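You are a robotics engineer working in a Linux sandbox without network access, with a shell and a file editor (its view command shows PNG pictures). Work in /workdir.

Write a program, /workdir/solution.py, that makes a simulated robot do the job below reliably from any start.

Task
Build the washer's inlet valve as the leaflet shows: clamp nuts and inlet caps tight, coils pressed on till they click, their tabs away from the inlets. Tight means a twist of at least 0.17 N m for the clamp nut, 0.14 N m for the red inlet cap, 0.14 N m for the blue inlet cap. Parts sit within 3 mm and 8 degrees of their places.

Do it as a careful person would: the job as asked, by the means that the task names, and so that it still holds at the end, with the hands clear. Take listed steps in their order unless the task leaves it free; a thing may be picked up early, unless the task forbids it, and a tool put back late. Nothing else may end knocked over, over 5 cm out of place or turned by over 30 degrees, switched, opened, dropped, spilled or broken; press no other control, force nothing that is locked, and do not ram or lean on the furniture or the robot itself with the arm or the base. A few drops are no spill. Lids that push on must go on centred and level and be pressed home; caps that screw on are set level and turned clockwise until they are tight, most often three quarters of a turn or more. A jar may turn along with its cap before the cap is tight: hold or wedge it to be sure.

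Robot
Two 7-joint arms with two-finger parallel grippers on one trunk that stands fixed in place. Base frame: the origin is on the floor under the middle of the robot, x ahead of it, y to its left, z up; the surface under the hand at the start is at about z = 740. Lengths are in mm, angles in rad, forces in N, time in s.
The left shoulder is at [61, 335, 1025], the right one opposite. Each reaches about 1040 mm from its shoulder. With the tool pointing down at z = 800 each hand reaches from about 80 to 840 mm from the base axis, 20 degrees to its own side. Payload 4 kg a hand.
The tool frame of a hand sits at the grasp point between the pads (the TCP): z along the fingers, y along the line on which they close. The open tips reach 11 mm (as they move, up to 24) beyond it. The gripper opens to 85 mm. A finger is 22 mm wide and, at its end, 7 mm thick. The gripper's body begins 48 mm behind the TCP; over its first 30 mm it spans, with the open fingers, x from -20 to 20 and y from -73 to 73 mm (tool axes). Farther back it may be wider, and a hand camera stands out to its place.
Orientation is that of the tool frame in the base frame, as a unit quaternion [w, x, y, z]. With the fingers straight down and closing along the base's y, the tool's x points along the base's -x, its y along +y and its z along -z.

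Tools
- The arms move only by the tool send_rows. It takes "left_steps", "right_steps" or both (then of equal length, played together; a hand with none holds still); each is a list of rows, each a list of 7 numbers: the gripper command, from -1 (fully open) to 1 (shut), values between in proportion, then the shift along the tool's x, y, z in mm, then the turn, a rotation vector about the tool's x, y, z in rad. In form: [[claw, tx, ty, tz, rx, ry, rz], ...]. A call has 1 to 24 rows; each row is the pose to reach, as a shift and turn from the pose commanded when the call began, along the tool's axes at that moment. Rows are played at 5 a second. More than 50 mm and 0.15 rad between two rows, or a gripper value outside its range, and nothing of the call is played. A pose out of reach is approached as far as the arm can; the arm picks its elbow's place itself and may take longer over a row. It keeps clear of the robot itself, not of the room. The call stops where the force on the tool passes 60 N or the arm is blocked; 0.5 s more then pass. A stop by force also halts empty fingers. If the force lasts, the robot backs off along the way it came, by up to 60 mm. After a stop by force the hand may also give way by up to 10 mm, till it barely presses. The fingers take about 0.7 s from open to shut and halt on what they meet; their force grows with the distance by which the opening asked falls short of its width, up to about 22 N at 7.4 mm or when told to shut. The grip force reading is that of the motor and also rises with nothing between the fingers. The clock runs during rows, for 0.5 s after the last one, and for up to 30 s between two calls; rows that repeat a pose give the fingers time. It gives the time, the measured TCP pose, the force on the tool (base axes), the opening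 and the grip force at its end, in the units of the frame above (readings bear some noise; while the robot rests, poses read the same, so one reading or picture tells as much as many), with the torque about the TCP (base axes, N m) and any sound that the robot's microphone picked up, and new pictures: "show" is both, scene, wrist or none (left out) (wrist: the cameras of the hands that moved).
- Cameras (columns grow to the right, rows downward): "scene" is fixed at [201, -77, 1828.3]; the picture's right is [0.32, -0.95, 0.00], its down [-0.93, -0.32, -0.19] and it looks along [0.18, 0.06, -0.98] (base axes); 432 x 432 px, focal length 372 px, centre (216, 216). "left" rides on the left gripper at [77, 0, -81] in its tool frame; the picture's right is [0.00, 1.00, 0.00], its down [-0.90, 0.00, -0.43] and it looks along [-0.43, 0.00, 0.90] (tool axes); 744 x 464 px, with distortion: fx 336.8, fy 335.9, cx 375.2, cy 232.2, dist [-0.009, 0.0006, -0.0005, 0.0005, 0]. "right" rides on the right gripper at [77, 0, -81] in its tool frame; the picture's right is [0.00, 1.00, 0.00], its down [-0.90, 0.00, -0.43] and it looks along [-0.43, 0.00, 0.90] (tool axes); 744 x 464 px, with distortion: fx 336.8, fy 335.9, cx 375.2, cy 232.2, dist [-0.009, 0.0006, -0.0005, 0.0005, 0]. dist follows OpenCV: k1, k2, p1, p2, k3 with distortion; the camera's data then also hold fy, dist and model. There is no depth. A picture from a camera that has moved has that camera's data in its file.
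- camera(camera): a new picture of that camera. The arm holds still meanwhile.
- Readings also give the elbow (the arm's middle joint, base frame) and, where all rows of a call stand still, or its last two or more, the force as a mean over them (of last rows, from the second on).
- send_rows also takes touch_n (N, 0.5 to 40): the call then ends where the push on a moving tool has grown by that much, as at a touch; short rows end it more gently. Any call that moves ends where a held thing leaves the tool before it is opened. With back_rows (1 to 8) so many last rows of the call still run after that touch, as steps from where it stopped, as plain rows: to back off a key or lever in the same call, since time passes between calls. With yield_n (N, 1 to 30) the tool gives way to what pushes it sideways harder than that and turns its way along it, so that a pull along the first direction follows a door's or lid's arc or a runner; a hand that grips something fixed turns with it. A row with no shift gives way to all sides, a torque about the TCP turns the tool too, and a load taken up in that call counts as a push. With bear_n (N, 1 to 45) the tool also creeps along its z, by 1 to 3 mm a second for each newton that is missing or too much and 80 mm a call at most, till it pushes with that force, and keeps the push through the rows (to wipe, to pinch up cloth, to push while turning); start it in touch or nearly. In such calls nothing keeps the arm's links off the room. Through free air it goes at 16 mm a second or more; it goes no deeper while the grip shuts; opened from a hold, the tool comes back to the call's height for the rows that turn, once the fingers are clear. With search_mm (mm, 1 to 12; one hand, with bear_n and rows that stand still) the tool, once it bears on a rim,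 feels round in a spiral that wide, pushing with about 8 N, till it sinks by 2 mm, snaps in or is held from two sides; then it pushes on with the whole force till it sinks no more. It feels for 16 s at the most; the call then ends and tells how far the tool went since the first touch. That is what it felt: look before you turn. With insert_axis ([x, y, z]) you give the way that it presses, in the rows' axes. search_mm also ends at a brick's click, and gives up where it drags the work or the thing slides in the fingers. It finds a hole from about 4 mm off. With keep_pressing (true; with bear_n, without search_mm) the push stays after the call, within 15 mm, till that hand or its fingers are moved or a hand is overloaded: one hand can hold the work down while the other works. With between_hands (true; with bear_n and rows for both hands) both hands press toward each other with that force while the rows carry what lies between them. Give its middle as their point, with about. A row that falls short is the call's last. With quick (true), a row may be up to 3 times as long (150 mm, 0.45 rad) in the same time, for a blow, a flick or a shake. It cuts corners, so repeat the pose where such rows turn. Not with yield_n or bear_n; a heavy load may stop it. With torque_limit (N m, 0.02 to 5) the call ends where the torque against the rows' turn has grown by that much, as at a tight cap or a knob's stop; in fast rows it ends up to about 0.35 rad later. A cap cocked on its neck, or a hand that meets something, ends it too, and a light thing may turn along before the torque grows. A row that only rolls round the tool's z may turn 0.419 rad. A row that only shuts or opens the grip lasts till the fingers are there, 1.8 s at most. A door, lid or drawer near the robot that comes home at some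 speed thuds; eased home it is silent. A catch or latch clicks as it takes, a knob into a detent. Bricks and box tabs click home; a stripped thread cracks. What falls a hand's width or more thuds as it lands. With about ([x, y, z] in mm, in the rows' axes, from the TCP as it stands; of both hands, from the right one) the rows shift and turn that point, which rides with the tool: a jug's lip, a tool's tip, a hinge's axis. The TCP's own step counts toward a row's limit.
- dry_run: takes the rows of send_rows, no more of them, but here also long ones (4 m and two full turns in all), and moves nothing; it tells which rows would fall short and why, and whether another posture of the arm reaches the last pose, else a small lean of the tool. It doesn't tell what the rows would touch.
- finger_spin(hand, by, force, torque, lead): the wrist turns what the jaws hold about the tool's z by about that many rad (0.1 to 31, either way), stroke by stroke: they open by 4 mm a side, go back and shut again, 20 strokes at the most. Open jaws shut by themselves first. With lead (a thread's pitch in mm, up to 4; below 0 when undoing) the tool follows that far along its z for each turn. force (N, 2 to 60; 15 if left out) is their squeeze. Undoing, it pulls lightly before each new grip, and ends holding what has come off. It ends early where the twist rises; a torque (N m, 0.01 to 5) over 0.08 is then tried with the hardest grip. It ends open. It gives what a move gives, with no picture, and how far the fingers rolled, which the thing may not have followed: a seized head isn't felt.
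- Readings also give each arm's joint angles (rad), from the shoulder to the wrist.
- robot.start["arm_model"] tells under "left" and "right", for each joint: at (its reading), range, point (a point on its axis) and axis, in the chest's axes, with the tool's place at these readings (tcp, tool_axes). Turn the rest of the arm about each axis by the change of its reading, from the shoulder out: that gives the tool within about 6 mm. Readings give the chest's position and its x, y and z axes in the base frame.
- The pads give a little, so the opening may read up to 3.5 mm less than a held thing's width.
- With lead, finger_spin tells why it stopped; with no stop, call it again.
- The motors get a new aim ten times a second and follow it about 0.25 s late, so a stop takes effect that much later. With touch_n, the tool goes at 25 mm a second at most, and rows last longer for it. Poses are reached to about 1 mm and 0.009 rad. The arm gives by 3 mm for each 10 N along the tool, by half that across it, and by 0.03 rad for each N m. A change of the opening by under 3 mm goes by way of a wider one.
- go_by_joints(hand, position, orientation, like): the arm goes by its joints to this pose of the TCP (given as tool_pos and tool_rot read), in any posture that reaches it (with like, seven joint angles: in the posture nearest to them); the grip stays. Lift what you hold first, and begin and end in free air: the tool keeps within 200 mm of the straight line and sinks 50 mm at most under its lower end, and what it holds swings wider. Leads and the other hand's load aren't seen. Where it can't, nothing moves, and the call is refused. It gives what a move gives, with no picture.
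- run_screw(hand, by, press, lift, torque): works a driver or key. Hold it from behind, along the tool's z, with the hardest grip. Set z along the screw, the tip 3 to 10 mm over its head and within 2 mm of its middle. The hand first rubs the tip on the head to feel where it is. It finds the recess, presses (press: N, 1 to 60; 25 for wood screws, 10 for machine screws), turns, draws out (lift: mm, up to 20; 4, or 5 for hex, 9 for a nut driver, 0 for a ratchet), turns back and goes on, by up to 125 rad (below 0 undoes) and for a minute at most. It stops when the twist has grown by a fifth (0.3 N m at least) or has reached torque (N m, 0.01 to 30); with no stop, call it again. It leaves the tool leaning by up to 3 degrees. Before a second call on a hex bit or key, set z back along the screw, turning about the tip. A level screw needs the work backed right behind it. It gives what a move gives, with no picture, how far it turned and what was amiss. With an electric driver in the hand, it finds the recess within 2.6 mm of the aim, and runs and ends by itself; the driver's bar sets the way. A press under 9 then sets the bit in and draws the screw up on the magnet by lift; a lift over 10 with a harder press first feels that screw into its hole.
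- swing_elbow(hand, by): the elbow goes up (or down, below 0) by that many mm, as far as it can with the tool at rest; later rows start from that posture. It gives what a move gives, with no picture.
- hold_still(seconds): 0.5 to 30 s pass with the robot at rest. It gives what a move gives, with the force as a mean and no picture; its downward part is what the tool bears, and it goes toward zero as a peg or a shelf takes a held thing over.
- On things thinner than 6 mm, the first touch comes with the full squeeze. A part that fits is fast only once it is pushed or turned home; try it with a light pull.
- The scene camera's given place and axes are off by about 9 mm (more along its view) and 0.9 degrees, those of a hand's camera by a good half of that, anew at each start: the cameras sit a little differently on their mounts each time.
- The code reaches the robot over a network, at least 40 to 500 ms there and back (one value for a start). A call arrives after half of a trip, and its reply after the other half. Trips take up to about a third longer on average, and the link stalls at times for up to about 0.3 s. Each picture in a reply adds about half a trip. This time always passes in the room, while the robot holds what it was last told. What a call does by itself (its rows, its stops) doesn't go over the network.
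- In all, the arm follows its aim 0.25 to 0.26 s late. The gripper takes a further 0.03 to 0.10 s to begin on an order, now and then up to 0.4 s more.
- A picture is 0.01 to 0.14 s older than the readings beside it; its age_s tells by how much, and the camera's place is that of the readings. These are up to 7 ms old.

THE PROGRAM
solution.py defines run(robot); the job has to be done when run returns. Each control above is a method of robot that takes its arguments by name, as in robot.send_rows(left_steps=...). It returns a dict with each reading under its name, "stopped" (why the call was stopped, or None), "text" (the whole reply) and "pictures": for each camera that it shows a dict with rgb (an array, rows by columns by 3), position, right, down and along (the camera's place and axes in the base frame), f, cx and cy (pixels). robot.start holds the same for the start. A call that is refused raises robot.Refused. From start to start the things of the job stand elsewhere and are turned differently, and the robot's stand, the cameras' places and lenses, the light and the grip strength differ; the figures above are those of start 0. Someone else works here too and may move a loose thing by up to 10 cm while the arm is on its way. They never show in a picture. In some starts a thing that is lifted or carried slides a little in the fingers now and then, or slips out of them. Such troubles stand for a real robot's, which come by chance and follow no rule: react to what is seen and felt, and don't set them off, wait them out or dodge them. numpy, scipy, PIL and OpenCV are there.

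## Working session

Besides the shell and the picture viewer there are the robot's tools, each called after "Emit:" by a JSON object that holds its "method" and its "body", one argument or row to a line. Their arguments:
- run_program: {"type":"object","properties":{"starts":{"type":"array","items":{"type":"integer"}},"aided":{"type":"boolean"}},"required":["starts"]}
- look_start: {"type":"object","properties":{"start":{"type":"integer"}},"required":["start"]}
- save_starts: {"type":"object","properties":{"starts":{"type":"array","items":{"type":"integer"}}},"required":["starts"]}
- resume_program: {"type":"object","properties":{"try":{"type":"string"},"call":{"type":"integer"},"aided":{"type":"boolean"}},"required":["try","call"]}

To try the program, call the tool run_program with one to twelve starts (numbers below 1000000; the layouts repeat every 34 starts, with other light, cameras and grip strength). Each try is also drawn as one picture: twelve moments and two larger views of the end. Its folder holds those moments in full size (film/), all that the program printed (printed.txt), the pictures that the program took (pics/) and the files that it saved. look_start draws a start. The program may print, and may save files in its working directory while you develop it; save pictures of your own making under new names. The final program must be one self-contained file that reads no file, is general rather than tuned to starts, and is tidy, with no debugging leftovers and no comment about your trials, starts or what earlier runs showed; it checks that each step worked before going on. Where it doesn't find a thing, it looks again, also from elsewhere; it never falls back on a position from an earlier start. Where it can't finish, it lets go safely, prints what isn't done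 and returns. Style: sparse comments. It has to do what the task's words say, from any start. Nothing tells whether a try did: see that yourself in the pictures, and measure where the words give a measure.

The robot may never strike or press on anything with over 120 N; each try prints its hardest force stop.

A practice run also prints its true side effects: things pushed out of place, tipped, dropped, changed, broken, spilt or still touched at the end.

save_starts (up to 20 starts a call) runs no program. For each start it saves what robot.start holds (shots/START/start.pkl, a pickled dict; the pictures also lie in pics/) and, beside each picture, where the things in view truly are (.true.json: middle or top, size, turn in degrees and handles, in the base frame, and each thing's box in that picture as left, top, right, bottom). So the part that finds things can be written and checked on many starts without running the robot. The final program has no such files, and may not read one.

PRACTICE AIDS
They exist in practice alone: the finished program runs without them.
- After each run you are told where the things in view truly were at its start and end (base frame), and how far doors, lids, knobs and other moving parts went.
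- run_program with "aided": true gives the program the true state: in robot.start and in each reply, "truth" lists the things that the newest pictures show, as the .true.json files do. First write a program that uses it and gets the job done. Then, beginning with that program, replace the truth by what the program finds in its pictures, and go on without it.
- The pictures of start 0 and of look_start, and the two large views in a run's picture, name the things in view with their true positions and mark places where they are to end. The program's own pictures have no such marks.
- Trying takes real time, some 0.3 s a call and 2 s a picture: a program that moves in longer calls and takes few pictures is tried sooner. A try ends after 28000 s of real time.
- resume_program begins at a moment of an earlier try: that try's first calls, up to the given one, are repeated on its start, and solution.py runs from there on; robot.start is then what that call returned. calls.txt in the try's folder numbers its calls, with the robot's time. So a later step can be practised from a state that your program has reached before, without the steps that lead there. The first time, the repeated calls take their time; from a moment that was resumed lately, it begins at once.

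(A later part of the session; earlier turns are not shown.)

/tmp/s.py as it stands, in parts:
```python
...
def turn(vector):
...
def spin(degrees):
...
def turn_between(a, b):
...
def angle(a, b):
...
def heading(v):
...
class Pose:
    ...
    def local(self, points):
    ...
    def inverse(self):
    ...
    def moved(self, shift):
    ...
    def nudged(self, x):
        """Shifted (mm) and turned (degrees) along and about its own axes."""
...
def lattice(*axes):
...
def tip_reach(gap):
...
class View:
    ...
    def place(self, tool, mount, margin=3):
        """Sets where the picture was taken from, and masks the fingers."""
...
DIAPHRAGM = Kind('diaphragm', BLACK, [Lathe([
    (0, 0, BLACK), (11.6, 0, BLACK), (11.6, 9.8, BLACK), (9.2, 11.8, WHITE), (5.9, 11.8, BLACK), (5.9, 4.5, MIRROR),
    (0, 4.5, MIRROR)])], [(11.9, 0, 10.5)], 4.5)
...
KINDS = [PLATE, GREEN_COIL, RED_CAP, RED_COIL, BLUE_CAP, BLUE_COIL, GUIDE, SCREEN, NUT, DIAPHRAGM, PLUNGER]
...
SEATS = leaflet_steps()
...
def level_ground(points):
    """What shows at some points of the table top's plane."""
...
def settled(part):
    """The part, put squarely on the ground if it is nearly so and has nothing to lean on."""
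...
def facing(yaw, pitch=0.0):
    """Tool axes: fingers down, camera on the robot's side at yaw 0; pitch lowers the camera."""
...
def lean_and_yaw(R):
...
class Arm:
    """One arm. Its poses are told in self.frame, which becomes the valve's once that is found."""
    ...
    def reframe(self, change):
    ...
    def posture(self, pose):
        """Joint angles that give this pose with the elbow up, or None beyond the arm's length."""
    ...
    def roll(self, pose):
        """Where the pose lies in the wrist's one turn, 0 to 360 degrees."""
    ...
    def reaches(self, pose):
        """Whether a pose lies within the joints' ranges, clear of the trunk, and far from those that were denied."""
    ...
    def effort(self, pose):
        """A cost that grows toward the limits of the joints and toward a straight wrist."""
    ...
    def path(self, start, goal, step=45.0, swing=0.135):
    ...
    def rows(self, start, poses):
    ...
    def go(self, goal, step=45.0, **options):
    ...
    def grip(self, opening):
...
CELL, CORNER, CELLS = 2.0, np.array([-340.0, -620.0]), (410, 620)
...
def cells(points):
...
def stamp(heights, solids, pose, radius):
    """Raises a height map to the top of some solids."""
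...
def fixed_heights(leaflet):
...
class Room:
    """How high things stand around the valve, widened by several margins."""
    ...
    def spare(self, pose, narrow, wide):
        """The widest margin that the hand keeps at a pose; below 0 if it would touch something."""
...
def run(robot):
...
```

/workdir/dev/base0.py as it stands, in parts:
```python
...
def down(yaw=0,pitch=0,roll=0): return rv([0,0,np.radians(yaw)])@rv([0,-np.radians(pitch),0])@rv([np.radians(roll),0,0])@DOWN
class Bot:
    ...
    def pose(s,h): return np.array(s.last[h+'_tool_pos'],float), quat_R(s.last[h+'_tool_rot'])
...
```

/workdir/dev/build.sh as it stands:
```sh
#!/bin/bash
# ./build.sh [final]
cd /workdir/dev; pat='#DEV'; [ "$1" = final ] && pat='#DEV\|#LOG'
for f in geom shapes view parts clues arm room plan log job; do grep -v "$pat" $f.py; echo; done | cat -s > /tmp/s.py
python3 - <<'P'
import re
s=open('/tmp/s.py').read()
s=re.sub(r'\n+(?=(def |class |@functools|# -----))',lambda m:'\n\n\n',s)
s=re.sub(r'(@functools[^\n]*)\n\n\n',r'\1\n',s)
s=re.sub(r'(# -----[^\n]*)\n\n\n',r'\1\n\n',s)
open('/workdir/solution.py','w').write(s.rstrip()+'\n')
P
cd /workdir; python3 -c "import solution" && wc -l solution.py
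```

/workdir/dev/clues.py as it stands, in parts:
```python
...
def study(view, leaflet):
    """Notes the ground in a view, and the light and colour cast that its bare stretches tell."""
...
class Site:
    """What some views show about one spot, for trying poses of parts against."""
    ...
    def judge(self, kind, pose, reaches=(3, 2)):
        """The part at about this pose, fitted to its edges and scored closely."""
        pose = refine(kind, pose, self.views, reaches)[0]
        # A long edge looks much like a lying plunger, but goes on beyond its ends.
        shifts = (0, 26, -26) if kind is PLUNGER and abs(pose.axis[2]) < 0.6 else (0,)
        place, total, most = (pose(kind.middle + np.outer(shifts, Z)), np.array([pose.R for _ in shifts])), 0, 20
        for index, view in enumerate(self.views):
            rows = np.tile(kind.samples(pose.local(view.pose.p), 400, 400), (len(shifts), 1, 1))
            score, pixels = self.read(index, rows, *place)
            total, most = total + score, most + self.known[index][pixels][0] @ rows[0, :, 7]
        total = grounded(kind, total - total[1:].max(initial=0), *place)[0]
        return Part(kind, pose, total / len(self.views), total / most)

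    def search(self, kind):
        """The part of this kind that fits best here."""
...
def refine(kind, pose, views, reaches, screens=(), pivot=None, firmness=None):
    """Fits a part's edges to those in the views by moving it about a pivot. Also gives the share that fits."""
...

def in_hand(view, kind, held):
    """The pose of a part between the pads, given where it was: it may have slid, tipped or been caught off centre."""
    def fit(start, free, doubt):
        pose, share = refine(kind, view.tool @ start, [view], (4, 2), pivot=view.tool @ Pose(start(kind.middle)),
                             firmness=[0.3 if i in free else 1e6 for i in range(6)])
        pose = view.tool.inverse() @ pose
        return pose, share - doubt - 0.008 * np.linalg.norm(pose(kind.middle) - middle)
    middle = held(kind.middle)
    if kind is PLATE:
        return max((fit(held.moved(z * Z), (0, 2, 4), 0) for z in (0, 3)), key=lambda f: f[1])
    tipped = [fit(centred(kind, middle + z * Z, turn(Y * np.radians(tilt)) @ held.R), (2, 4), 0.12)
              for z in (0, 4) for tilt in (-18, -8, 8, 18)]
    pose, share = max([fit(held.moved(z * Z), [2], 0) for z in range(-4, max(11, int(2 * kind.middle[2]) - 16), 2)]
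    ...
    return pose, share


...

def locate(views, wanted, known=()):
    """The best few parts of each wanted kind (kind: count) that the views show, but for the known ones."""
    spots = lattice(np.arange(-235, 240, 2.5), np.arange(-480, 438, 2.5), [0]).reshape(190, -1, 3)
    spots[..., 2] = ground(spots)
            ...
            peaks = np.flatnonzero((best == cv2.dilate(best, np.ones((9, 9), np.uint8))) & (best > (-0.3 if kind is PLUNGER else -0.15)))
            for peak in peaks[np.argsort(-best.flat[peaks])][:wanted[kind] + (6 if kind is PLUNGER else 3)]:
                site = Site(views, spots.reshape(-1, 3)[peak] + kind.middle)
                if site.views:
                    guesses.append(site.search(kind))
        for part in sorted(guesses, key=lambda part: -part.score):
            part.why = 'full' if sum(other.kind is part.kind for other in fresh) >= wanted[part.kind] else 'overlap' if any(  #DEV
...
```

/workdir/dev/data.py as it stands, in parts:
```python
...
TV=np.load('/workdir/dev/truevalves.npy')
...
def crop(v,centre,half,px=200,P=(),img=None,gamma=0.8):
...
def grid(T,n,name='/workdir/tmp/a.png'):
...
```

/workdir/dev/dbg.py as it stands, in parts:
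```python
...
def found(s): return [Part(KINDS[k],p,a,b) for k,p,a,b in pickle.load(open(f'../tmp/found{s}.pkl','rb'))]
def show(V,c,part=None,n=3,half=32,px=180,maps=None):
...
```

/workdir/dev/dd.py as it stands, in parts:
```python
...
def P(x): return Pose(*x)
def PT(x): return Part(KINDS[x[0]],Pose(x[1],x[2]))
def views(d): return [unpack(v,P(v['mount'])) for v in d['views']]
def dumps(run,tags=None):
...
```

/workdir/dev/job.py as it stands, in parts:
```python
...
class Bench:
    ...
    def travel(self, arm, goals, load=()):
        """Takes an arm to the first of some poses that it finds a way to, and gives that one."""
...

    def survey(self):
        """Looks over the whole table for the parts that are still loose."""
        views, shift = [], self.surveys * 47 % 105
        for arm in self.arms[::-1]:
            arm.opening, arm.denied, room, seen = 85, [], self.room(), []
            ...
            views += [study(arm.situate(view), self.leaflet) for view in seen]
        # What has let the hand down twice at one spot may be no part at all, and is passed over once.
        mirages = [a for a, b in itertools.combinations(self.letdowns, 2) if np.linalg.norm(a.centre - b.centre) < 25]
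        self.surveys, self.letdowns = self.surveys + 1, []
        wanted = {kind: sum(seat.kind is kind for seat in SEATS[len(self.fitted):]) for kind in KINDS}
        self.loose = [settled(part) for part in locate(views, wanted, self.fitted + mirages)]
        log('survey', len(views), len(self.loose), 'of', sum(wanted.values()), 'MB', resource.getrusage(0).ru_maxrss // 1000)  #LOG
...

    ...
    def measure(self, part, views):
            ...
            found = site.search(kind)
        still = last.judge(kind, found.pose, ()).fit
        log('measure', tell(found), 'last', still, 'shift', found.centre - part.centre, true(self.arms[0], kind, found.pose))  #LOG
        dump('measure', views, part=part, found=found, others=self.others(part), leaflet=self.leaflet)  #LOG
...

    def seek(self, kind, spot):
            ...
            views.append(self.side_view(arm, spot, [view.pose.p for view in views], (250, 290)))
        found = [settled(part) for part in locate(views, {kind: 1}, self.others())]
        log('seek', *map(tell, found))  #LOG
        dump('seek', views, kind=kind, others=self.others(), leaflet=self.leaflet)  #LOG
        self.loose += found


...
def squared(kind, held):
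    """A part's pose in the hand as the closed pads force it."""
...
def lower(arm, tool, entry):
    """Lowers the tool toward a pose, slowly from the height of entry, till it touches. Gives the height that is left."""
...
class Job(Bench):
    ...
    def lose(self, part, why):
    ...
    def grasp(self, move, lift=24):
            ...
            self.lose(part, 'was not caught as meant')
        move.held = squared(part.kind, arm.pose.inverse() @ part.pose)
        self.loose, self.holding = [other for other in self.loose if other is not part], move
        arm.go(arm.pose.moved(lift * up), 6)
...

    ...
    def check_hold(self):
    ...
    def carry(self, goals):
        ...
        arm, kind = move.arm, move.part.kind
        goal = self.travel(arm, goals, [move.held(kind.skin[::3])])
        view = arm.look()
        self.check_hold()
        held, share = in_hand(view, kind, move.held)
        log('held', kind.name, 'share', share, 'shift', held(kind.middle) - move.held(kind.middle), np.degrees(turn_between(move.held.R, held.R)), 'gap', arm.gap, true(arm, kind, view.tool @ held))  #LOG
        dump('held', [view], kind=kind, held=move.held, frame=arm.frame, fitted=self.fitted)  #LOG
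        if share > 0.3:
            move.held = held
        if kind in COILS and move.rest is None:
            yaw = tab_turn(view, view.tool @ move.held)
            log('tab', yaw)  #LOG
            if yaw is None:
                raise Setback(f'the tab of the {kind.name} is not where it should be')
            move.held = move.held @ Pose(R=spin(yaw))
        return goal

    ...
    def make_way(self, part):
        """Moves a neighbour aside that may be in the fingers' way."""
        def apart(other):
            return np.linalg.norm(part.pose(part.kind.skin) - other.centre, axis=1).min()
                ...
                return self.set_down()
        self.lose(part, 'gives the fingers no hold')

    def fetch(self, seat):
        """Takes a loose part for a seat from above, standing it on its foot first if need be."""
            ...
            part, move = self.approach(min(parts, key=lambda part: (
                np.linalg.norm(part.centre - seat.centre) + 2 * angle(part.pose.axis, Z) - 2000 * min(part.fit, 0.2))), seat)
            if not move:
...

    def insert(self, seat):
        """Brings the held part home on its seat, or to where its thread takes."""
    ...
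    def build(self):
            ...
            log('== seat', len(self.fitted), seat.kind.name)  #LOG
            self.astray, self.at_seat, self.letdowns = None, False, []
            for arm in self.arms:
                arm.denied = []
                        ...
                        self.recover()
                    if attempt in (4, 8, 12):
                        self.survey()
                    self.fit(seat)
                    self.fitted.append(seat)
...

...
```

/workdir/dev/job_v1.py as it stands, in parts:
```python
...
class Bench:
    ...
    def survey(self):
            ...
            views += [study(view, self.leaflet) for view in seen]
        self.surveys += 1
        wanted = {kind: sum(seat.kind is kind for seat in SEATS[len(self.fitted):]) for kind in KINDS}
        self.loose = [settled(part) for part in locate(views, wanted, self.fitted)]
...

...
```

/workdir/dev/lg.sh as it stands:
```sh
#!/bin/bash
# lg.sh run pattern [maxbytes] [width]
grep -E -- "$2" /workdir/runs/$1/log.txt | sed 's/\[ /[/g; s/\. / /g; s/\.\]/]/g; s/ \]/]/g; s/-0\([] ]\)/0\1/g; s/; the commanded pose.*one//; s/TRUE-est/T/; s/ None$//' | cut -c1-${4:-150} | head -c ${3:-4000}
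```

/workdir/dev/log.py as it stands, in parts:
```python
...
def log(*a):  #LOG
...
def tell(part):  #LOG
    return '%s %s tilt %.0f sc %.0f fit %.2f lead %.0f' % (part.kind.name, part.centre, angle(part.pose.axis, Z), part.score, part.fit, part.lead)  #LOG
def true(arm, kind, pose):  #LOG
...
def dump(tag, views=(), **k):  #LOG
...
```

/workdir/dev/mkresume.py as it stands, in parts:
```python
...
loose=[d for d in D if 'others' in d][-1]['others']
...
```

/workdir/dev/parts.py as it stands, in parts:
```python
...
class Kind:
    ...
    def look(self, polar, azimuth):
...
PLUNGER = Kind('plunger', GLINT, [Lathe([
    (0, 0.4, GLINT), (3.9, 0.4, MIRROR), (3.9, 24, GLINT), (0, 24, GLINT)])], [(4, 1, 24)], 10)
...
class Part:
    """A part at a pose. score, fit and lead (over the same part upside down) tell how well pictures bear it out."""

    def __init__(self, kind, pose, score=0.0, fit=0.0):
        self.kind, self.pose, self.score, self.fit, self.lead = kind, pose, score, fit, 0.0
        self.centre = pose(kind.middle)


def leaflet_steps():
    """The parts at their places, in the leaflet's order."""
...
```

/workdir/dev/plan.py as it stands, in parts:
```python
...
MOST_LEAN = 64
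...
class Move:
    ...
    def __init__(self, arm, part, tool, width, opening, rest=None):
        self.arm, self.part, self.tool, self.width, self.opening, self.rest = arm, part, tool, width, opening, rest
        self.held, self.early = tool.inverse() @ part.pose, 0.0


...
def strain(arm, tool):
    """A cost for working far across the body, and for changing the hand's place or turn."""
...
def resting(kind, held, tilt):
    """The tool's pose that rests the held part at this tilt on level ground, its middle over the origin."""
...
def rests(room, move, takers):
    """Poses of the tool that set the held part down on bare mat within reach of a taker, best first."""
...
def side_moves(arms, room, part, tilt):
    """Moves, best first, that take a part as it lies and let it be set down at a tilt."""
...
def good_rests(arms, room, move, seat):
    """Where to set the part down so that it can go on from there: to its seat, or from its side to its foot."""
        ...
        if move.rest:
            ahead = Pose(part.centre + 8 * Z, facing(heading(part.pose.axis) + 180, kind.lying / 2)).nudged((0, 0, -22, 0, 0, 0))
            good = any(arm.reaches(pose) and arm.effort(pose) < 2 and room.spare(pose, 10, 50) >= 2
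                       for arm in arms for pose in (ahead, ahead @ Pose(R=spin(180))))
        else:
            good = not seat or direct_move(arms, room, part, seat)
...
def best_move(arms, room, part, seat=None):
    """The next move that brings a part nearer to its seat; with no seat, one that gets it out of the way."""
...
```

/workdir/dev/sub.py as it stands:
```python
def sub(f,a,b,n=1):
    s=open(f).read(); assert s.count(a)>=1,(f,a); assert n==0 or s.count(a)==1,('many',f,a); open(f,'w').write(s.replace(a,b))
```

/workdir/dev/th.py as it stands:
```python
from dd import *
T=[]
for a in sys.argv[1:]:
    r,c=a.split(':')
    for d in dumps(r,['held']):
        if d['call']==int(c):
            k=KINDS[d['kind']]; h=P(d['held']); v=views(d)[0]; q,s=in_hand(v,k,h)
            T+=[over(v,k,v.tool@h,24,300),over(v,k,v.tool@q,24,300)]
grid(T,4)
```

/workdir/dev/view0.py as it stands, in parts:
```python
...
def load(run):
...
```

```bash
cd /workdir/dev && cat dd.py && python3 th.py 022_start30:270 022_start30:284 022_start18:238 2>&1 | tail -3
```

```text
from data import *
from plan import *
def P(x): return Pose(*x)
def PT(x): return Part(KINDS[x[0]],Pose(x[1],x[2]))
def views(d): return [unpack(v,P(v['mount'])) for v in d['views']]
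def dumps(run,tags=None):
    with open(f'/workdir/runs/{run}/dump.pkl','rb') as f:
        while True:
            try: d=pickle.load(f)
            except EOFError: return
            if not tags or d['tag'] in tags: d['run']=run; yield d
def runs(prefix): return sorted(os.path.basename(d) for d in glob.glob(f'/workdir/runs/{prefix}_*') if os.path.exists(d+'/dump.pkl'))
def over(v,kind,pose,half=28,px=300,step=1.5): return crop(v,pose(kind.middle),half,px,pose(outline(kind.solids,pose.local(v.pose.p),step)[0]))
```

View /workdir/tmp/a.png

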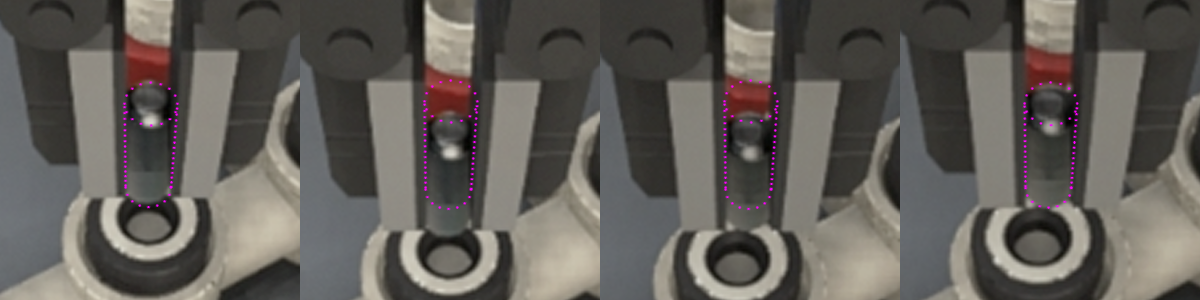

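```bash
cd /workdir/dev && cat data.py | head -40; cat t4.py; cat > tq.py <<'EOF'
from dd import *
import clues
ds=list(dumps('022_start22',['survey']))
for d in ds[:3]:
    print(d['call'],[ (KINDS[x[0]].name[:5],np.round(x[1]).tolist()) for x in d['loose'] if KINDS[x[0]] is DIAPHRAGM], P(d['leaflet']).p, heading(P(d['leaflet']).R[:,0]))
d=ds[0]; leaf=P(d['leaflet']); V=[study(v,leaf) for v in views(d)]
c=np.array([134,349,-6.])
site=Site(V,c); print(len(site.views))
p=site.search(DIAPHRAGM); print(p.centre,p.score,p.fit,angle(p.pose.axis,Z))
T=[crop(v,c,60,240,()) for v in site.views]
T+=[cv2.resize(cv2.applyColorMap(np.uint8((m[BLACK]+1)*127),cv2.COLORMAP_VIRIDIS),(240,240)) for m in site.maps]
grid(T,len(site.views))
EOF
python3 tq.py
```

```text
import os; os.environ['OMP_NUM_THREADS']=os.environ['OPENBLAS_NUM_THREADS']='1'
from room import *
import pickle,glob,json,time,sys
np.set_printoptions(precision=2,suppress=True,linewidth=200)
RUNS={int(d.split('start')[1]):d for d in sorted(glob.glob('/workdir/runs/01[23]_start*'))}
TV=np.load('/workdir/dev/truevalves.npy')
def unpack(d,mount):
    v=View.__new__(View); v.rgb=cv2.imdecode(d['png'],1); v.f,v.c,v.gap=d['f'],d['c'],d['gap']; v.size=v.rgb.shape[1::-1]
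    return v.place(Pose(*d['tool']),mount)
def survey(s,cal=True):
    L=pickle.load(open(RUNS[s]+'/survey.pkl','rb')); out={}
    C=pickle.load(open('/workdir/dev/cal2.pkl','rb')) if cal else None
    for h,d in L.items():
        m=Pose(*d['mount']); f=Pose(*d['frame']); V=[unpack(x,m) for x in d['views']]
        if cal:
            ch,m=C[s,h]; f=f@ch
            for v in V: v.place(ch.inverse()@v.tool,m)
        out[h]=(f,m,V)
    return out
def truth(s):
    T={}
    for c in ('scene','left','right'):
        for t in json.load(open(f'/workdir/shots/{s%34}/pics/000_{c}.true.json'))['things']:
            if 'valve' not in t['name']: T[(t['name'],*t['centre'])]=dict(t,c=np.array(t['centre'])-[*TV[s%34],752])
    return list(T.values())
def crop(v,centre,half,px=200,P=(),img=None,gamma=0.8):
    u=v.project(np.array(centre,float)); s=px/(2*half*v.f[0]/v.pose.local(centre)[2])
    A=np.array([[1/s,0,u[0]-px/2/s],[0,1/s,u[1]-px/2/s]])
    im=cv2.warpAffine(v.rgb[...,::-1] if img is None else img,A,(px,px),flags=cv2.INTER_CUBIC|cv2.WARP_INVERSE_MAP)
    im=(255*(im/255.)**gamma).astype('uint8')
    if im.ndim==2: im=np.dstack([im]*3)
    if len(P):
        for q in (v.project(P)-u)*s+px/2:
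            if abs(q).max()<2*px: cv2.circle(im,tuple(int(x*16) for x in q),10,(255,0,255),-1,cv2.LINE_AA,4)
    return np.ascontiguousarray(im[::-1,::-1])
def grid(T,n,name='/workdir/tmp/a.png'):
    T=list(T)
    while len(T)%n: T.append(T[0]*0)
    cv2.imwrite(name,np.vstack([np.hstack(T[i:i+n]) for i in range(0,len(T),n)]))
def kind_of(name):
from sv import *
import clues
from t3 import report
for s in map(int,sys.argv[1:]):
    V=sviews('016_start%d'%s); t=time.time(); clues.REJECTS.clear()
    found=locate(V,{k:sum(q.kind is k for q in SEATS) for k in KINDS})
    print('==',s,len(found),'%.0fs'%(time.time()-t),[(int(p.score),round(p.fit,2)) for p in found if p.kind is PLUNGER]); print('\n'.join(report(s,found)),flush=True)
105 [('diaph', [134.0, 397.0, -12.0]), ('diaph', [-80.0, 392.0, -12.0]), ('diaph', [112.0, 66.0, 1.0])] [191.18  -1.78 -12.  ] 0.36084780039115294
891 [('diaph', [-80.0, 392.0, -12.0]), ('diaph', [134.0, 397.0, -12.0]), ('diaph', [35.0, 182.0, 12.0])] [191.18  -1.78 -12.  ] 0.36084780039115294
1185 [('diaph', [134.0, 396.0, -12.0])] [191.18  -1.78 -12.  ] 0.36084780039115294
4
[150.56 343.07  -0.23] -302.4453125 -0.6146768705447216 128.7759292283792
```

View /workdir/tmp/a.png

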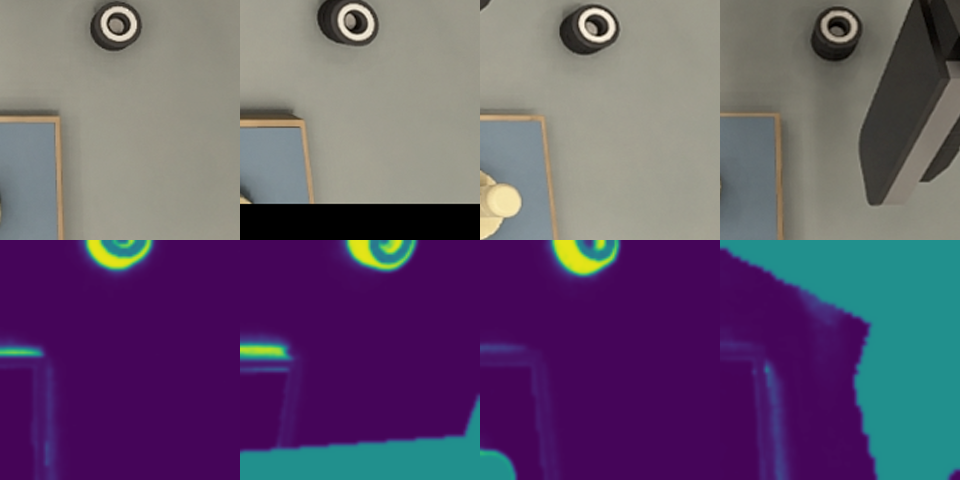

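```bash
cd /workdir/dev && cat tp.py | head -40; ./lg.sh 022_start22 'measure|grasp|held|set down|SETB|seek|!|==|survey|verify' 19000 150 | tail -n +76 | head -48
```

```text
from dbg import *
from plan import *
class Fake:
    start=pickle.load(open('/workdir/shots/0/start.pkl','rb'))
def setup(s):
    arms=[Arm(Fake,h) for h in ('left','right')]
    for a in arms:
        a.reframe(Pose([*TV[s%34],752])); a.pose=Pose(a.frame.local([340,a.side*470,1060]),facing(a.side*90))
    return arms
def room_of(fixed,parts):
    h=fixed.copy()
    for p in parts: stamp(h,p.kind.solids,p.pose,p.kind.radius*2)
    return Room(h)
if __name__=='__main__':
  for s in map(int,sys.argv[1:]):
    arms=setup(s); fixed=fixed_heights(LF[s]); P=found(s)
    for p in P:
        settled(p)
    done=[]
    for seat in SEATS:
        c=[p for p in P if p.kind is seat.kind]
        if not c: continue
        p=c[0]; P.remove(p); room=room_of(fixed,P+done); t=time.time()
        m=direct_move(arms,room,p,seat)
        if m:
            st=seat_tools(m.arm,room,seat,m.held,m.width); mg=room.spare(m.tool,m.width,m.opening)
            if mg<2 or st[0][0]>5: print(s,p.kind.name,'direct margin',mg,round(m.opening-m.width),'seat cost %.1f'%st[0][0])
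        else:
            m=best_move(arms,room,p,seat)
            if m:
                r=next(good_rests(arms,room,m,seat))
                print(s,p.kind.name,p.centre.round(),'tilt %.0f'%angle(p.pose.axis,Z),m.arm.name,'rest',m.rest,'lean %.0f->%.0f'%(angle(m.tool.axis,-Z),angle(r.axis,-Z)),'roll %.0f'%np.degrees(np.arcsin(m.tool.R[2,1])),'w',m.width,'eff %.1f %.1f'%(m.arm.effort(m.tool),m.arm.effort(r)),(r@m.held).p.round(),'res %.0f'%angle((r@m.held).axis,Z),'%.1fs'%(time.time()-t))
            else: print(s,p.kind.name,p.centre.round(),'tilt %.0f'%angle(p.pose.axis,Z),'NONE')
        done.append(seat)
603 882 measure diaphragm [39.8 180.3 11.6] tilt 90 sc 536 fit 0.60 lead 51 last 0.51 shift [-0.3 -0.1 -0.7] T [0.3 0.6 -0.4] tilt 90
609 893 measure diaphragm [39.9 180.4 11.8] tilt 90 sc 536 fit 0.59 lead 53 last 0.57 shift [0.1 0.1 0.2] T [0.2 0.4 -0.6] tilt 90
613 903 grasp left gap 23.80 of 23.80 err [0.2 -0.7 0.9] lean 0 F [0.4 0.1 0.8] rest 90
617 906 held diaphragm share 0.83 shift [0.2 0 0] [0 0 0] gap 23.80 T [0.1 0 -0.6] tilt 91
625 916 set down diaphragm left 0.19 [36.8 184 11.8]
637 936 measure diaphragm [40 179.2 11.9] tilt 91 sc 507 fit 0.66 lead 57 last 0.57 shift [0.3 0.4 0.3] T [0 0.6 -0.7] tilt 90
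641 945 grasp left gap 24.30 of 23.80 err [2 1.4 0.4] lean 1 F [0.5 -0.3 0.7] rest 90
645 948 held diaphragm share 0.77 shift [0.7 0 0] [0 0 0] gap 24.30 T [-0.1 0.3 -0.7] tilt 90
653 958 set down diaphragm left 0.04 [37.9 184.6 11.6]
665 979 measure diaphragm [41.4 179.1 12.2] tilt 90 sc 533 fit 0.64 lead 75 last 0.56 shift [0.5 -0.4 0.6] T [-0.3 -0.3 -1] tilt 90
669 987 grasp left gap 23.40 of 23.80 err [0.8 0.9 -1.4] lean 1 F [-0.5 -0.8 1.5] rest 90
673 990 held diaphragm share 0.84 shift [0.1 0 0] [0 0 0] gap 23.40 T [-0.7 0 -1.6] tilt 90
681 1000 set down diaphragm left 0.58 [38.1 185.8 12.2]
693 1021 measure diaphragm [40.1 179.9 12.2] tilt 90 sc 537 fit 0.64 lead 76 last 0.56 shift [-0.9 -0.8 0.6] T [-0.1 0 -1] tilt 90
699 1032 measure diaphragm [40.1 179.9 11.9] tilt 90 sc 548 fit 0.61 lead 55 last 0.54 shift [-0.1 0 -0.3] T [0 -0.1 -0.7] tilt 90
705 1044 measure diaphragm [39.9 180 11.8] tilt 90 sc 542 fit 0.60 lead 49 last 0.56 shift [-0.1 0.1 -0.1] T [0.1 -0.2 -0.6] tilt 90
708 1047 measure diaphragm [39.9 180 11.6] tilt 89 sc 568 fit 0.59 lead 58 last 0.56 shift [0 0 -0.1] T [0.2 -0.2 -0.4] tilt 90
711 1051 measure diaphragm [40 180.1 11.6] tilt 89 sc 573 fit 0.59 lead 62 last 0.58 shift [0.1 0.1 0] T [0.1 -0.3 -0.4] tilt 90
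711 1051 SETBACK there is no steady view of the diaphragm
722 1070 measure diaphragm [40.3 180.1 12.3] tilt 92 sc 556 fit 0.68 lead 61 last 0.58 shift [0.3 0 0.7] T [-0.2 -0.3 -1.1] tilt 90
726 1078 grasp left gap 23.40 of 23.80 err [-0.3 -0.3 -0.7] lean 2 F [0.6 0.9 0.1] rest 90
730 1081 held diaphragm share 0.82 shift [0.3 0 0] [0 0 0] gap 23.40 T [0 0.6 -1.1] tilt 88
738 1091 set down diaphragm left 1.21 [36.4 184.4 12.8]
750 1112 measure diaphragm [39.3 179.3 11.8] tilt 89 sc 500 fit 0.64 lead 44 last 0.57 shift [-0.1 0 0.2] T [-0.3 -0.5 -0.6] tilt 90
754 1120 grasp left gap 23.50 of 23.80 err [-0.3 1.8 0.1] lean 1 F [0.1 -0.8 -0.3] rest 90
758 1123 held diaphragm share 0.84 shift [-0.4 0 0] [0 0 0] gap 23.50 T [-0.6 -0.1 0.1] tilt 91
766 1133 set down diaphragm left -0.75 [37.2 185.3 10.9]
778 1154 measure diaphragm [40.3 179.9 12.1] tilt 90 sc 520 fit 0.66 lead 60 last 0.57 shift [0.1 -0.3 0.5] T [-0.2 -0.1 -0.9] tilt 90
782 1163 grasp left gap 24.00 of 23.80 err [0.9 -1.6 0.3] lean 0 F [0.1 0.2 0.2] rest 90
786 1166 held diaphragm share 0.80 shift [0.1 0 0] [0 0 0] gap 24.00 T [0.1 0.8 -1.6] tilt 90
794 1176 set down diaphragm left 0.67 [36 184.9 12.3]
806 1196 measure diaphragm [39.1 179.7 12.1] tilt 92 sc 495 fit 0.64 lead 34 last 0.57 shift [0.2 -0.2 0.5] T [-0.1 0.2 -0.9] tilt 90
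810 1204 grasp left gap 23.60 of 23.80 err [0 1.4 -0.2] lean 2 F [-0.5 0.5 -0.1] rest 90
814 1207 SETBACK the diaphragm slipped out of the fingers
815 1208 ! send_rows stopped in row 1 (left hand): the held thing left the tool
891 1261 survey 24 19 of 19 MB 307
900 1304 seek diaphragm [32.9 28.4 22.2] tilt 115 sc 77 fit 0.39 lead 36
908 1319 measure diaphragm [19.8 23.9 18.3] tilt 169 sc 16 fit 0.19 lead 1 last 0.00 shift [-13.1 -4.5 -3.8] T [17.3 152.9 -7.1] tilt 90
908 1319 SETBACK the diaphragm is no longer where it was seen
918 1331 seek diaphragm [30.7 -27.4 18.2] tilt 52 sc 33 fit 0.47 lead 5
924 1340 measure diaphragm [37.4 -20.7 24.4] tilt 125 sc 86 fit 0.34 lead 42 last 0.38 shift [6.7 6.7 6.2] T [-0.3 197.6 -13.2] tilt 90
924 1340 SETBACK the diaphragm gives the fingers no hold
934 1352 seek diaphragm [60 -67.7 0.6] tilt 119 sc 57 fit 0.13 lead 30
946 1372 measure diaphragm [36.7 176.6 11.7] tilt 91 sc 558 fit 0.58 lead 70 last 0.57 shift [0 0 -0.4] T [0.4 0.2 -0.5] tilt 90
950 1380 grasp left gap 23.50 of 23.80 err [-1.5 -0.6 0.8] lean 31 F [0 0.1 2.6] rest 0
955 1388 held diaphragm share 0.68 shift [0.2 0 0] [0 0 0] gap 23.50 T [0.3 -0.2 -0.8] tilt 1
963 1398 set down diaphragm left -0.29 [40.5 180 -0.1]
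977 1426 measure diaphragm [41.3 180.2 5.7] tilt 2 sc 735 fit 0.59 lead 303 last 0.57 shift [0.9 0.2 -0.2] T [-0.2 -0.3 -0.5] tilt 0
```

```bash
cd /workdir/dev && cat > pl.py <<'EOF'
from dd import *
import plan
class Fake:
    start=pickle.load(open('/workdir/shots/0/start.pkl','rb'))
def setup(s):
    arms=[Arm(Fake,h) for h in ('left','right')]
    for a in arms:
        a.reframe(Pose([*TV[s%34],752])); a.pose=Pose(a.frame.local([340,a.side*470,1060]),facing(a.side*90))
    return arms
def room_of(fixed,parts):
    h=fixed.copy()
    for p in parts: stamp(h,p.kind.solids,p.pose,p.kind.radius+p.kind.middle[2]+2)
    return Room(h)
def state(run,call):
    d=[d for d in dumps(run,['measure']) if d['call']==call][0]
    arms=setup(int(run.split('start')[1])); others=[PT(x) for x in d['others']]
    return arms,room_of(fixed_heights(P(d['leaflet'])),others),settled(PT(d['found'])),others
EOF
cat > tq.py <<'EOF'
from pl import *
for call in (115,143):
    arms,room,part,others=state('022_start22',call); seat=SEATS[0]
    print(part.centre,heading(part.pose.axis))
    t=time.time(); ms=side_moves(arms,room,part,0); print(len(ms),time.time()-t)
    for m in ms[:12]:
        print(m.arm.name,'lean %.0f'%angle(m.tool.axis,-Z),m.opening,len(list(itertools.islice(rests(room,m,arms),100))),next(good_rests(arms,room,m,seat),None) is not None)
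    kind=part.kind
    for pitch in np.arange(-180,180,7.5):
        R=facing(heading(part.pose.R[2]),pitch); world=part.pose.R@R; down=resting(kind,Pose(R=R.T),0)
        leans=np.array([angle(world[:,2],-Z),angle(down.axis,-Z)])
        if leans.max()>MOST_LEAN: continue
        for flip in (0,180):
            tool=Pose(part.centre-20*world[:,2],world@spin(flip))
            print(pitch,flip,leans.round(),[(a.reaches(tool),a.reaches(tool.moved(80*Z)),a.posture(tool) if a.posture(tool) is not None else None,round(a.roll(tool))) for a in arms[:1]],room.spare(tool,24,38))
EOF
python3 tq.py
```

```text
[117.19  65.32   0.05] 2.412598752252523
0 0.28814697265625
-60.0 0 [30. 60.] [(False, False, None, 209)] -1
-60.0 180 [30. 60.] [(False, False, None, 29)] 4
-52.5 0 [37. 52.] [(False, False, None, 208)] -1
-52.5 180 [37. 52.] [(False, False, None, 28)] -1
-45.0 0 [45. 45.] [(False, False, None, 207)] -1
-45.0 180 [45. 45.] [(False, False, None, 27)] -1
-37.5 0 [52. 38.] [(False, False, None, 206)] -1
-37.5 180 [52. 38.] [(False, False, None, 26)] -1
-30.0 0 [60. 30.] [(False, False, None, 205)] -1
-30.0 180 [60. 30.] [(False, False, None, 25)] -1
[ 40.2  177.97  11.78] -60.25374028311389
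0 0.29071521759033203
-60.0 0 [29. 60.] [(True, True, array([0.62, 1.16, 0.  , 0.87, 0.21, 1.58, 0.39]), 155)] 2
-60.0 180 [29. 60.] [(True, True, array([ 0.62,  1.16,  0.  ,  0.87,  0.21,  1.58, -2.75]), 335)] 2
-52.5 0 [37. 52.] [(True, True, array([0.64, 1.3 , 0.  , 0.62, 0.25, 1.81, 0.4 ]), 156)] -1
-52.5 180 [37. 52.] [(True, True, array([ 0.64,  1.3 ,  0.  ,  0.62,  0.25,  1.81, -2.74]), 336)] -1
-45.0 0 [44. 45.] [(False, False, None, 157)] -1
-45.0 180 [44. 45.] [(False, False, None, 337)] -1
-37.5 0 [52. 38.] [(False, False, None, 158)] -1
-37.5 180 [52. 38.] [(False, False, None, 338)] -1
-30.0 0 [59. 30.] [(False, False, None, 159)] -1
-30.0 180 [59. 30.] [(False, False, None, 339)] -1
```

```bash
cd /workdir/dev && cat > /tmp/e2.py <<'EOF'
import sys; sys.path.insert(0,'/workdir/dev')
from sub import sub
# A: rests from which the next move surely works
sub('plan.py', '''            ahead = Pose(part.centre + 8 * Z, facing(heading(part.pose.axis) + 180, kind.lying / 2)).nudged((0, 0, -22, 0, 0, 0))
            good = any(arm.reaches(pose) and arm.effort(pose) < 2 and room.spare(pose, 10, 50) >= 2
                       for arm in arms for pose in (ahead, ahead @ Pose(R=spin(180))))
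''', '''            ahead = [Pose(part.centre + 8 * Z, facing(heading(part.pose.axis) + 180, kind.lying / 2 + more)) for more in (-12, 10)]
            good = any(all(arm.reaches(pose) and arm.effort(pose) < 2.5 and room.spare(pose, 10, 50) >= 4
                           for pose in (pose @ Pose(-22 * Z, spin(flip)) for pose in ahead))
                       for arm in arms for flip in (0, 180)) and side_moves(arms, room, part, 0)
''')
# B: in-hand fit over several pictures
sub('clues.py', '''def in_hand(view, kind, held):
    """The pose of a part between the pads, given where it was: it may have slid, tipped or been caught off centre."""
    def fit(start, free, doubt):
        pose, share = refine(kind, view.tool @ start, [view], (4, 2), pivot=view.tool @ Pose(start(kind.middle)),
                             firmness=[0.3 if i in free else 1e6 for i in range(6)])
        pose = view.tool.inverse() @ pose
        return pose, share - doubt - 0.008 * np.linalg.norm(pose(kind.middle) - middle)
    middle = held(kind.middle)
''', '''def in_hand(views, kind, held):
    """The pose of a part between the pads, given where it was: it may have slid, tipped or been caught off centre."""
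    def fit(start, free, doubt):
        pose, share = refine(kind, start, views, (4, 2), pivot=Pose(start(kind.middle)),
                             firmness=[0.3 if i in free else 1e6 for i in range(6)])
        return pose, share - doubt - 0.008 * np.linalg.norm(pose(kind.middle) - middle)
    views = [copy.copy(view).place(Pose(), view.tool.inverse() @ view.pose) for view in views]
    middle = held(kind.middle)
''')
sub('job.py', '''        goal = self.travel(arm, goals, [move.held(kind.skin[::3])])
        view = arm.look()
        self.check_hold()
        held, share = in_hand(view, kind, move.held)
''', '''        goal = self.travel(arm, goals, [move.held(kind.skin[::3])])
        views = [arm.look()]
        self.check_hold()
        held, share = in_hand(views, kind, move.taken)
        if np.linalg.norm(held(kind.hull) - move.taken(kind.hull), axis=1).max() > 2:
            # What shows behind the part can mislead, so a surprise is checked against other backgrounds.
            log('surprise', kind.name, share, held(kind.middle) - move.taken(kind.middle), np.degrees(turn_between(move.taken.R, held.R)))  #LOG
            for aside in (14, -14):
                arm.go(goal.moved(aside * goal.R[:, 1] + 8 * Z), 10, touch_n=4)
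                views.append(arm.look())
            arm.go(goal, 10, touch_n=4)
            self.check_hold()
            held, share = in_hand(views, kind, move.taken)
        view = views[-1]
''')
sub('job.py', "held(kind.middle) - move.held(kind.middle), np.degrees(turn_between(move.held.R, held.R))", "held(kind.middle) - move.taken(kind.middle), np.degrees(turn_between(move.taken.R, held.R))")
sub('job.py', "dump('held', [view], kind=kind, held=move.held,", "dump('held', views, kind=kind, held=move.taken,")
sub('job.py', "        move.held = squared(part.kind, arm.pose.inverse() @ part.pose)\n", "        move.held = move.taken = squared(part.kind, arm.pose.inverse() @ part.pose)\n")
sub('plan.py', "        self.held, self.early = tool.inverse() @ part.pose, 0.0\n", "        self.held = self.taken = tool.inverse() @ part.pose\n        self.early = 0.0\n")
# C: doubts instead of mirages
sub('parts.py', '''    """A part at a pose. score, fit and lead (over the same part upside down) tell how well pictures bear it out."""

    def __init__(self, kind, pose, score=0.0, fit=0.0):
        self.kind, self.pose, self.score, self.fit, self.lead = kind, pose, score, fit, 0.0
''', '''    """A part at a pose.

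    score, fit and lead (over the same part upside down) tell how well pictures bear it out, seen what share of it they show.
    """

    def __init__(self, kind, pose, score=0.0, fit=0.0, seen=1.0):
        self.kind, self.pose, self.score, self.fit, self.seen, self.lead = kind, pose, score, fit, seen, 0.0
''')
sub('clues.py', '''        place, total, most = (pose(kind.middle + np.outer(shifts, Z)), np.array([pose.R for _ in shifts])), 0, 20
''', '''        place, total, shown, whole = (pose(kind.middle + np.outer(shifts, Z)), np.array([pose.R for _ in shifts])), 0, 20, 20
''')
sub('clues.py', '''            total, most = total + score, most + self.known[index][pixels][0] @ rows[0, :, 7]
''', '''            total, shown, whole = total + score, shown + self.known[index][pixels][0] @ rows[0, :, 7], whole + rows[0, :, 7].sum()
''')
sub('clues.py', "total / len(self.views), total / most)", "total / len(self.views), total / shown, shown / whole)")
sub('clues.py', '''def locate(views, wanted, known=()):
    """The best few parts of each wanted kind (kind: count) that the views show, but for the known ones."""
''', '''def locate(views, wanted, known, letdowns):
    """The best few parts of each wanted kind (kind: count) that the views show, but for the known ones.

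    What has let the hand down at a spot may be no part at all, and counts for less each time.
    """
    def merit(part):
        return part.score * 0.7 ** sum(other.kind is part.kind and np.linalg.norm(other.centre - part.centre) < 22 for other in letdowns)
''')
sub('clues.py', '''            for peak in peaks[np.argsort(-best.flat[peaks])][:wanted[kind] + (6 if kind is PLUNGER else 3)]:
''', '''            count = wanted[kind] + (6 if kind is PLUNGER else 3) + sum(other.kind is kind for other in letdowns)
            for peak in peaks[np.argsort(-best.flat[peaks])][:count]:
''')
sub('clues.py', "sorted(guesses, key=lambda part: -part.score):", "sorted(guesses, key=merit, reverse=True):")
sub('job.py', '''    def survey(self):
        """Looks over the whole table for the parts that are still loose."""
        views, shift = [], self.surveys * 47 % 105
''', '''    def survey(self, views=()):
        """Looks over the whole table for the parts that are still loose."""
        views, shift = list(views), self.surveys * 47 % 105
''')
sub('job.py', '''        # What has let the hand down twice at one spot may be no part at all, and is passed over once.
        mirages = [a for a, b in itertools.combinations(self.letdowns, 2) if np.linalg.norm(a.centre - b.centre) < 25]
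        self.surveys, self.letdowns = self.surveys + 1, []
''', '''        self.surveys += 1
''')
sub('job.py', "locate(views, wanted, self.fitted + mirages)", "locate(views, wanted, self.fitted, self.letdowns)")
sub('job.py', '''        found = [settled(part) for part in locate(views, {kind: 1}, self.others())]
        log('seek', *map(tell, found))  #LOG
        dump('seek', views, kind=kind, others=self.others(), leaflet=self.leaflet)  #LOG
        self.loose += found
''', '''        found = [settled(part) for part in locate(views, {kind: 1}, self.others(), self.letdowns)]
        log('seek', *map(tell, found))  #LOG
        dump('seek', views, kind=kind, others=self.others(), leaflet=self.leaflet)  #LOG
        if found and found[0].fit * found[0].seen > 0.3:
            self.loose += found
        else:
            self.survey(views)
''')
sub('log.py', "fit %.2f lead %.0f' % (part.kind.name, part.centre, angle(part.pose.axis, Z), part.score, part.fit, part.lead)", "fit %.2f seen %.2f lead %.0f' % (part.kind.name, part.centre, angle(part.pose.axis, Z), part.score, part.fit, part.seen, part.lead)")
sub('job.py', "2000 * min(part.fit, 0.2))), seat)", "2000 * min(part.fit * part.seen, 0.25))), seat)")
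sub('job.py', "            self.astray, self.at_seat, self.letdowns = None, False, []\n", "            self.astray, self.at_seat = None, False\n")
sub('job.py', '''                    if attempt in (4, 8, 12):
                        self.survey()
''', '''                    if attempt in (5, 10):
                        self.astray = None
                        self.survey()
''')
# D: a hidden part is not gone
sub('job.py', '''        still = last.judge(kind, found.pose, ()).fit
''', '''        latest = last.judge(kind, found.pose, ())
        still = latest.fit if latest.seen > 0.6 else max(latest.fit, found.fit)
''')
EOF
python3 /tmp/e2.py && ./build.sh && sed -i 's/q,s=in_hand(v,k,h)/q,s=in_hand(views(d),k,h)/' th.py && cat mkresume.py
```

```text
2034 solution.py
# mkresume.py run call 'body'  -> appends a practice run() to solution.py
from dd import *
run,call,body=sys.argv[1],int(sys.argv[2]),sys.argv[3]
s=int(run.split('start')[1]); st=pickle.load(open(f'/workdir/shots/{s}/start.pkl','rb')) if s<34 else pickle.load(open(f'/workdir/shots/{s%34}/start.pkl','rb'))
D=[d for d in dumps(run) if d['call']<=call]
sv=[d for d in D if d['tag']=='survey'][0]
mounts={'right':sv['views'][0]['mount'],'left':sv['views'][-1]['mount']}
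frames={}
for d in dumps(run,['held']):
    for n,m in mounts.items():
        if np.allclose(m[0],d['views'][0]['mount'][0],atol=.01): frames[n]=d['frame']
for n in mounts: frames.setdefault(n,list(frames.values())[0])
nf=max(len(d['fitted']) for d in D if 'fitted' in d)
loose=[d for d in D if 'others' in d][-1]['others']
L=lambda x:[np.array(a).tolist() if not isinstance(a,int) else a for a in x]
open('/workdir/solution.py','a').write(f'''

def run(robot):
    robot.start.setdefault('arm_model', {json.loads(json.dumps(st['arm_model'],default=lambda a:np.array(a).tolist()))!r})
    robot = Spy(robot); job = Job(robot)
    for arm in job.arms:
        arm.reframe(Pose(*{ {n:L(f) for n,f in frames.items()}!r}[arm.name])); arm.mount = Pose(*{ {n:L(f) for n,f in mounts.items()}!r}[arm.name]); arm.opening = min(85, arm.gap)
    job.leaflet = Pose(*{L(sv['leaflet'])!r}); job.fixed = fixed_heights(job.leaflet); job.fitted = SEATS[:{nf}]; job.surveys = 1
    job.loose = [p for p in (Part(KINDS[k], Pose(p, R), fit=0.5) for k, p, R in {[L(x) for x in loose]!r}) if p.centre[2] < 35]
    left, right = job.arms; seat = SEATS[{nf}]
    {body}
    job.leave()
''')
```

```bash
cd /workdir/dev && cat >> plan.py <<'EOF'


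def best_drag(arms, room, part):
    """How the shut fingertips, pressed on its top, can draw a part out of a corner: (arm, pose of the tool, shift) or None."""
    kind, tops = part.kind, np.full(CELLS, -np.inf, np.float32)
    stamp(tops, kind.solids, part.pose, 2 * kind.radius)
    crest = CORNER + CELL * np.argwhere(tops > tops.max() - 0.8)
    crest = np.c_[crest[[0, len(crest) // 2, -1]], np.full(3, tops.max() + tip_reach(0))]
    core = part.pose(np.outer((0.3, 1, 1.7), kind.middle))
    free = (room.maps[0] < part.pose(kind.hull)[:, 2].min() + 3) & (level_ground(
        CORNER + CELL * lattice(*map(np.arange, CELLS))).reshape(CELLS) == TABLE)
    space = CELL * cv2.distanceTransform(np.uint8(free), cv2.DIST_L2, 3)
    ways = sorted((spin(yaw)[:, 0] for yaw in range(0, 360, 15)),
                  key=lambda way: -sum(space[cells(core + far * way)].min() for far in (4, 8, 14, 20)))
    for way in ways[:6]:
        options = []
        for spot, yaw, offset in itertools.product(crest, range(0, 360, 30), lattice((-7, 0, 7), (-4, 0, 4), [0])):
            tool = Pose(spot, facing(yaw)) @ Pose(offset)
            margin = min(room.spare(tool.moved(far * way - Z), 0, 0) for far in (0, 13, 26))
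            options += [((tool.p - spot) @ way / 4 + np.linalg.norm((spot - part.centre)[:2]) / 8 - min(margin, 4) + arm.effort(tool)
                         + strain(arm, tool), arm, tool) for arm in arms if margin >= 0 and arm.reaches(tool)]
        if options:
            return *min(options, key=lambda option: option[0])[1:], 26 * way
    return None
EOF
cat > /tmp/e3.py <<'EOF'
import sys; sys.path.insert(0,'/workdir/dev')
from sub import sub
sub('job.py', '''        """Moves a neighbour aside that may be in the fingers' way."""
''', '''        """Moves a neighbour aside that may be in the fingers' way, or else draws the part itself into the open."""
''')
sub('job.py', '''        self.lose(part, 'gives the fingers no hold')

    def fetch''', '''        arm, tool, shift = best_drag(self.arms, self.room(part), part) or self.lose(part, 'gives the fingers no hold')
        arm.opening = 0
        self.travel(arm, [tool.moved(60 * Z)])
        arm.grip(0)
        left = lower(arm, tool, 2)
        log('drag', arm.name, tool.p, shift, 'left', left, arm.force)  #LOG
        if abs(left) < 3:
            arm.go(arm.pose.moved(shift - 0.4 * Z), 2, touch_n=8)
            log('dragged', arm.pose.p - tool.p, arm.force)  #LOG
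        arm.go(arm.pose.moved(60 * Z), 6)
        self.lose(part, 'has to be drawn out of a corner')

    def fetch''')
EOF
python3 /tmp/e3.py && cat > tq.py <<'EOF'
from pl import *
for run,call in (('022_start30',340),('022_start30',455),('022_start18',266),('022_start18',300)):
    arms,room,part,others=state(run,call); seat=SEATS[4]
    t=time.time(); r=best_drag(arms,room,part); m=best_move(arms,room,part,seat)
    print(part.centre,heading(part.pose.axis),m and (m.rest,m.opening), r and (r[0].name,r[1].p,lean_and_yaw(r[1].R)[1],r[2],room.spare(r[1],0,0)),time.time()-t)
EOF
python3 tq.py
```

```text
[-9.71 21.37 17.7 ] 165.9047867879572 None ('left', array([-10.04,  13.94,  46.01]), np.float64(59.99999999999999), array([-13.  , -22.52,   0.  ]), 2) 1.1061999797821045
[-10.12  21.56  17.7 ] 166.65717036430559 None ('left', array([-5.94, 13.04, 46.01]), np.float64(150.0), array([ -6.73, -25.11,   0.  ]), 2) 1.086582899093628
[ 5.93 62.97 17.7 ] 86.69437087869315 None None 0.9467465877532959
[ 4.07 65.71 17.7 ] -96.37179018255082 None None 1.0156588554382324
```

```bash
cd /workdir/dev && cat > /tmp/e4.py <<'EOF'
import sys; sys.path.insert(0,'/workdir/dev')
from sub import sub
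sub('plan.py', "np.full(3, tops.max() + tip_reach(0))]", "np.full(3, tops.max())]")
sub('plan.py', '''    for way in ways[:6]:
        options = []
        for spot, yaw, offset in itertools.product(crest, range(0, 360, 30), lattice((-7, 0, 7), (-4, 0, 4), [0])):
            tool = Pose(spot, facing(yaw)) @ Pose(offset)
            margin = min(room.spare(tool.moved(far * way - Z), 0, 0) for far in (0, 13, 26))
            options += [((tool.p - spot) @ way / 4 + np.linalg.norm((spot - part.centre)[:2]) / 8 - min(margin, 4) + arm.effort(tool)
                         + strain(arm, tool), arm, tool) for arm in arms if margin >= 0 and arm.reaches(tool)]
''', '''    offsets, leans = lattice((-7, 0, 7), (-4, 0, 4), [0]), 0.2 * np.array([0 * X, X, -X, Y, -Y])
    for way in ways[:6]:
        options = []
        for spot, yaw, lean, offset in itertools.product(crest, range(0, 360, 30), leans, offsets):
            tool = Pose(spot, facing(yaw) @ turn(lean)) @ Pose(offset - tip_reach(0) * Z)
            margin = min(room.spare(tool.moved(far * way - Z), 0, 0) for far in (0, 13, 26))
            cost = tool.R @ offset @ way / 4 + np.linalg.norm((spot - part.centre)[:2]) / 8 + 8 * np.linalg.norm(lean) - min(margin, 4)
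            options += [(cost + arm.effort(tool) + strain(arm, tool), arm, tool) for arm in arms if margin >= 0 and arm.reaches(tool)]
''')
sub('job.py', "        if abs(left) < 3:\n            arm.go(arm.pose.moved(shift", "        if -3 < left < 5:\n            arm.go(arm.pose.moved(shift")
EOF
python3 /tmp/e4.py && python3 tq.py && ./build.sh && python3 mkresume.py 022_start30 323 "job.astray = Part(PLUNGER, Pose((24, 0, 45)))
    for k in range(4):
        try:
            job.recover(); job.fit(seat); log('DONE'); break
        except Setback as t: log('SETBACK', t)" && grep -n "^32[0-5]" ../runs/022_start30/calls.txt | cut -c1-120
```

```text
[-9.71 21.37 17.7 ] 165.9047867879572 None ('left', array([-10.04,  13.94,  46.01]), np.float64(59.99999999999999), array([-13.  , -22.52,   0.  ]), 2) 2.1457011699676514
[-10.12  21.56  17.7 ] 166.65717036430559 None ('left', array([-5.94, 13.04, 46.01]), np.float64(150.0), array([ -6.73, -25.11,   0.  ]), 2) 1.8951635360717773
[ 5.93 62.97 17.7 ] 86.69437087869315 None ('left', array([-3.1 , 72.32, 44.73]), np.float64(59.99999999999999), array([-18.38,  18.38,   0.  ]), 2) 1.4177606105804443
[ 4.07 65.71 17.7 ] -96.37179018255082 None ('left', array([-7.71, 66.  , 44.13]), np.float64(180.0), array([-18.38,  18.38,   0.  ]), 2) 1.338646650314331
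2069 solution.py
320:320 588.2 s send_rows
321:321 589.4 s send_rows
322:322 592.8 s send_rows
323:323 595.2 s send_rows
324:324 595.8 s dry_run
325:325 598.7 s send_rows
```

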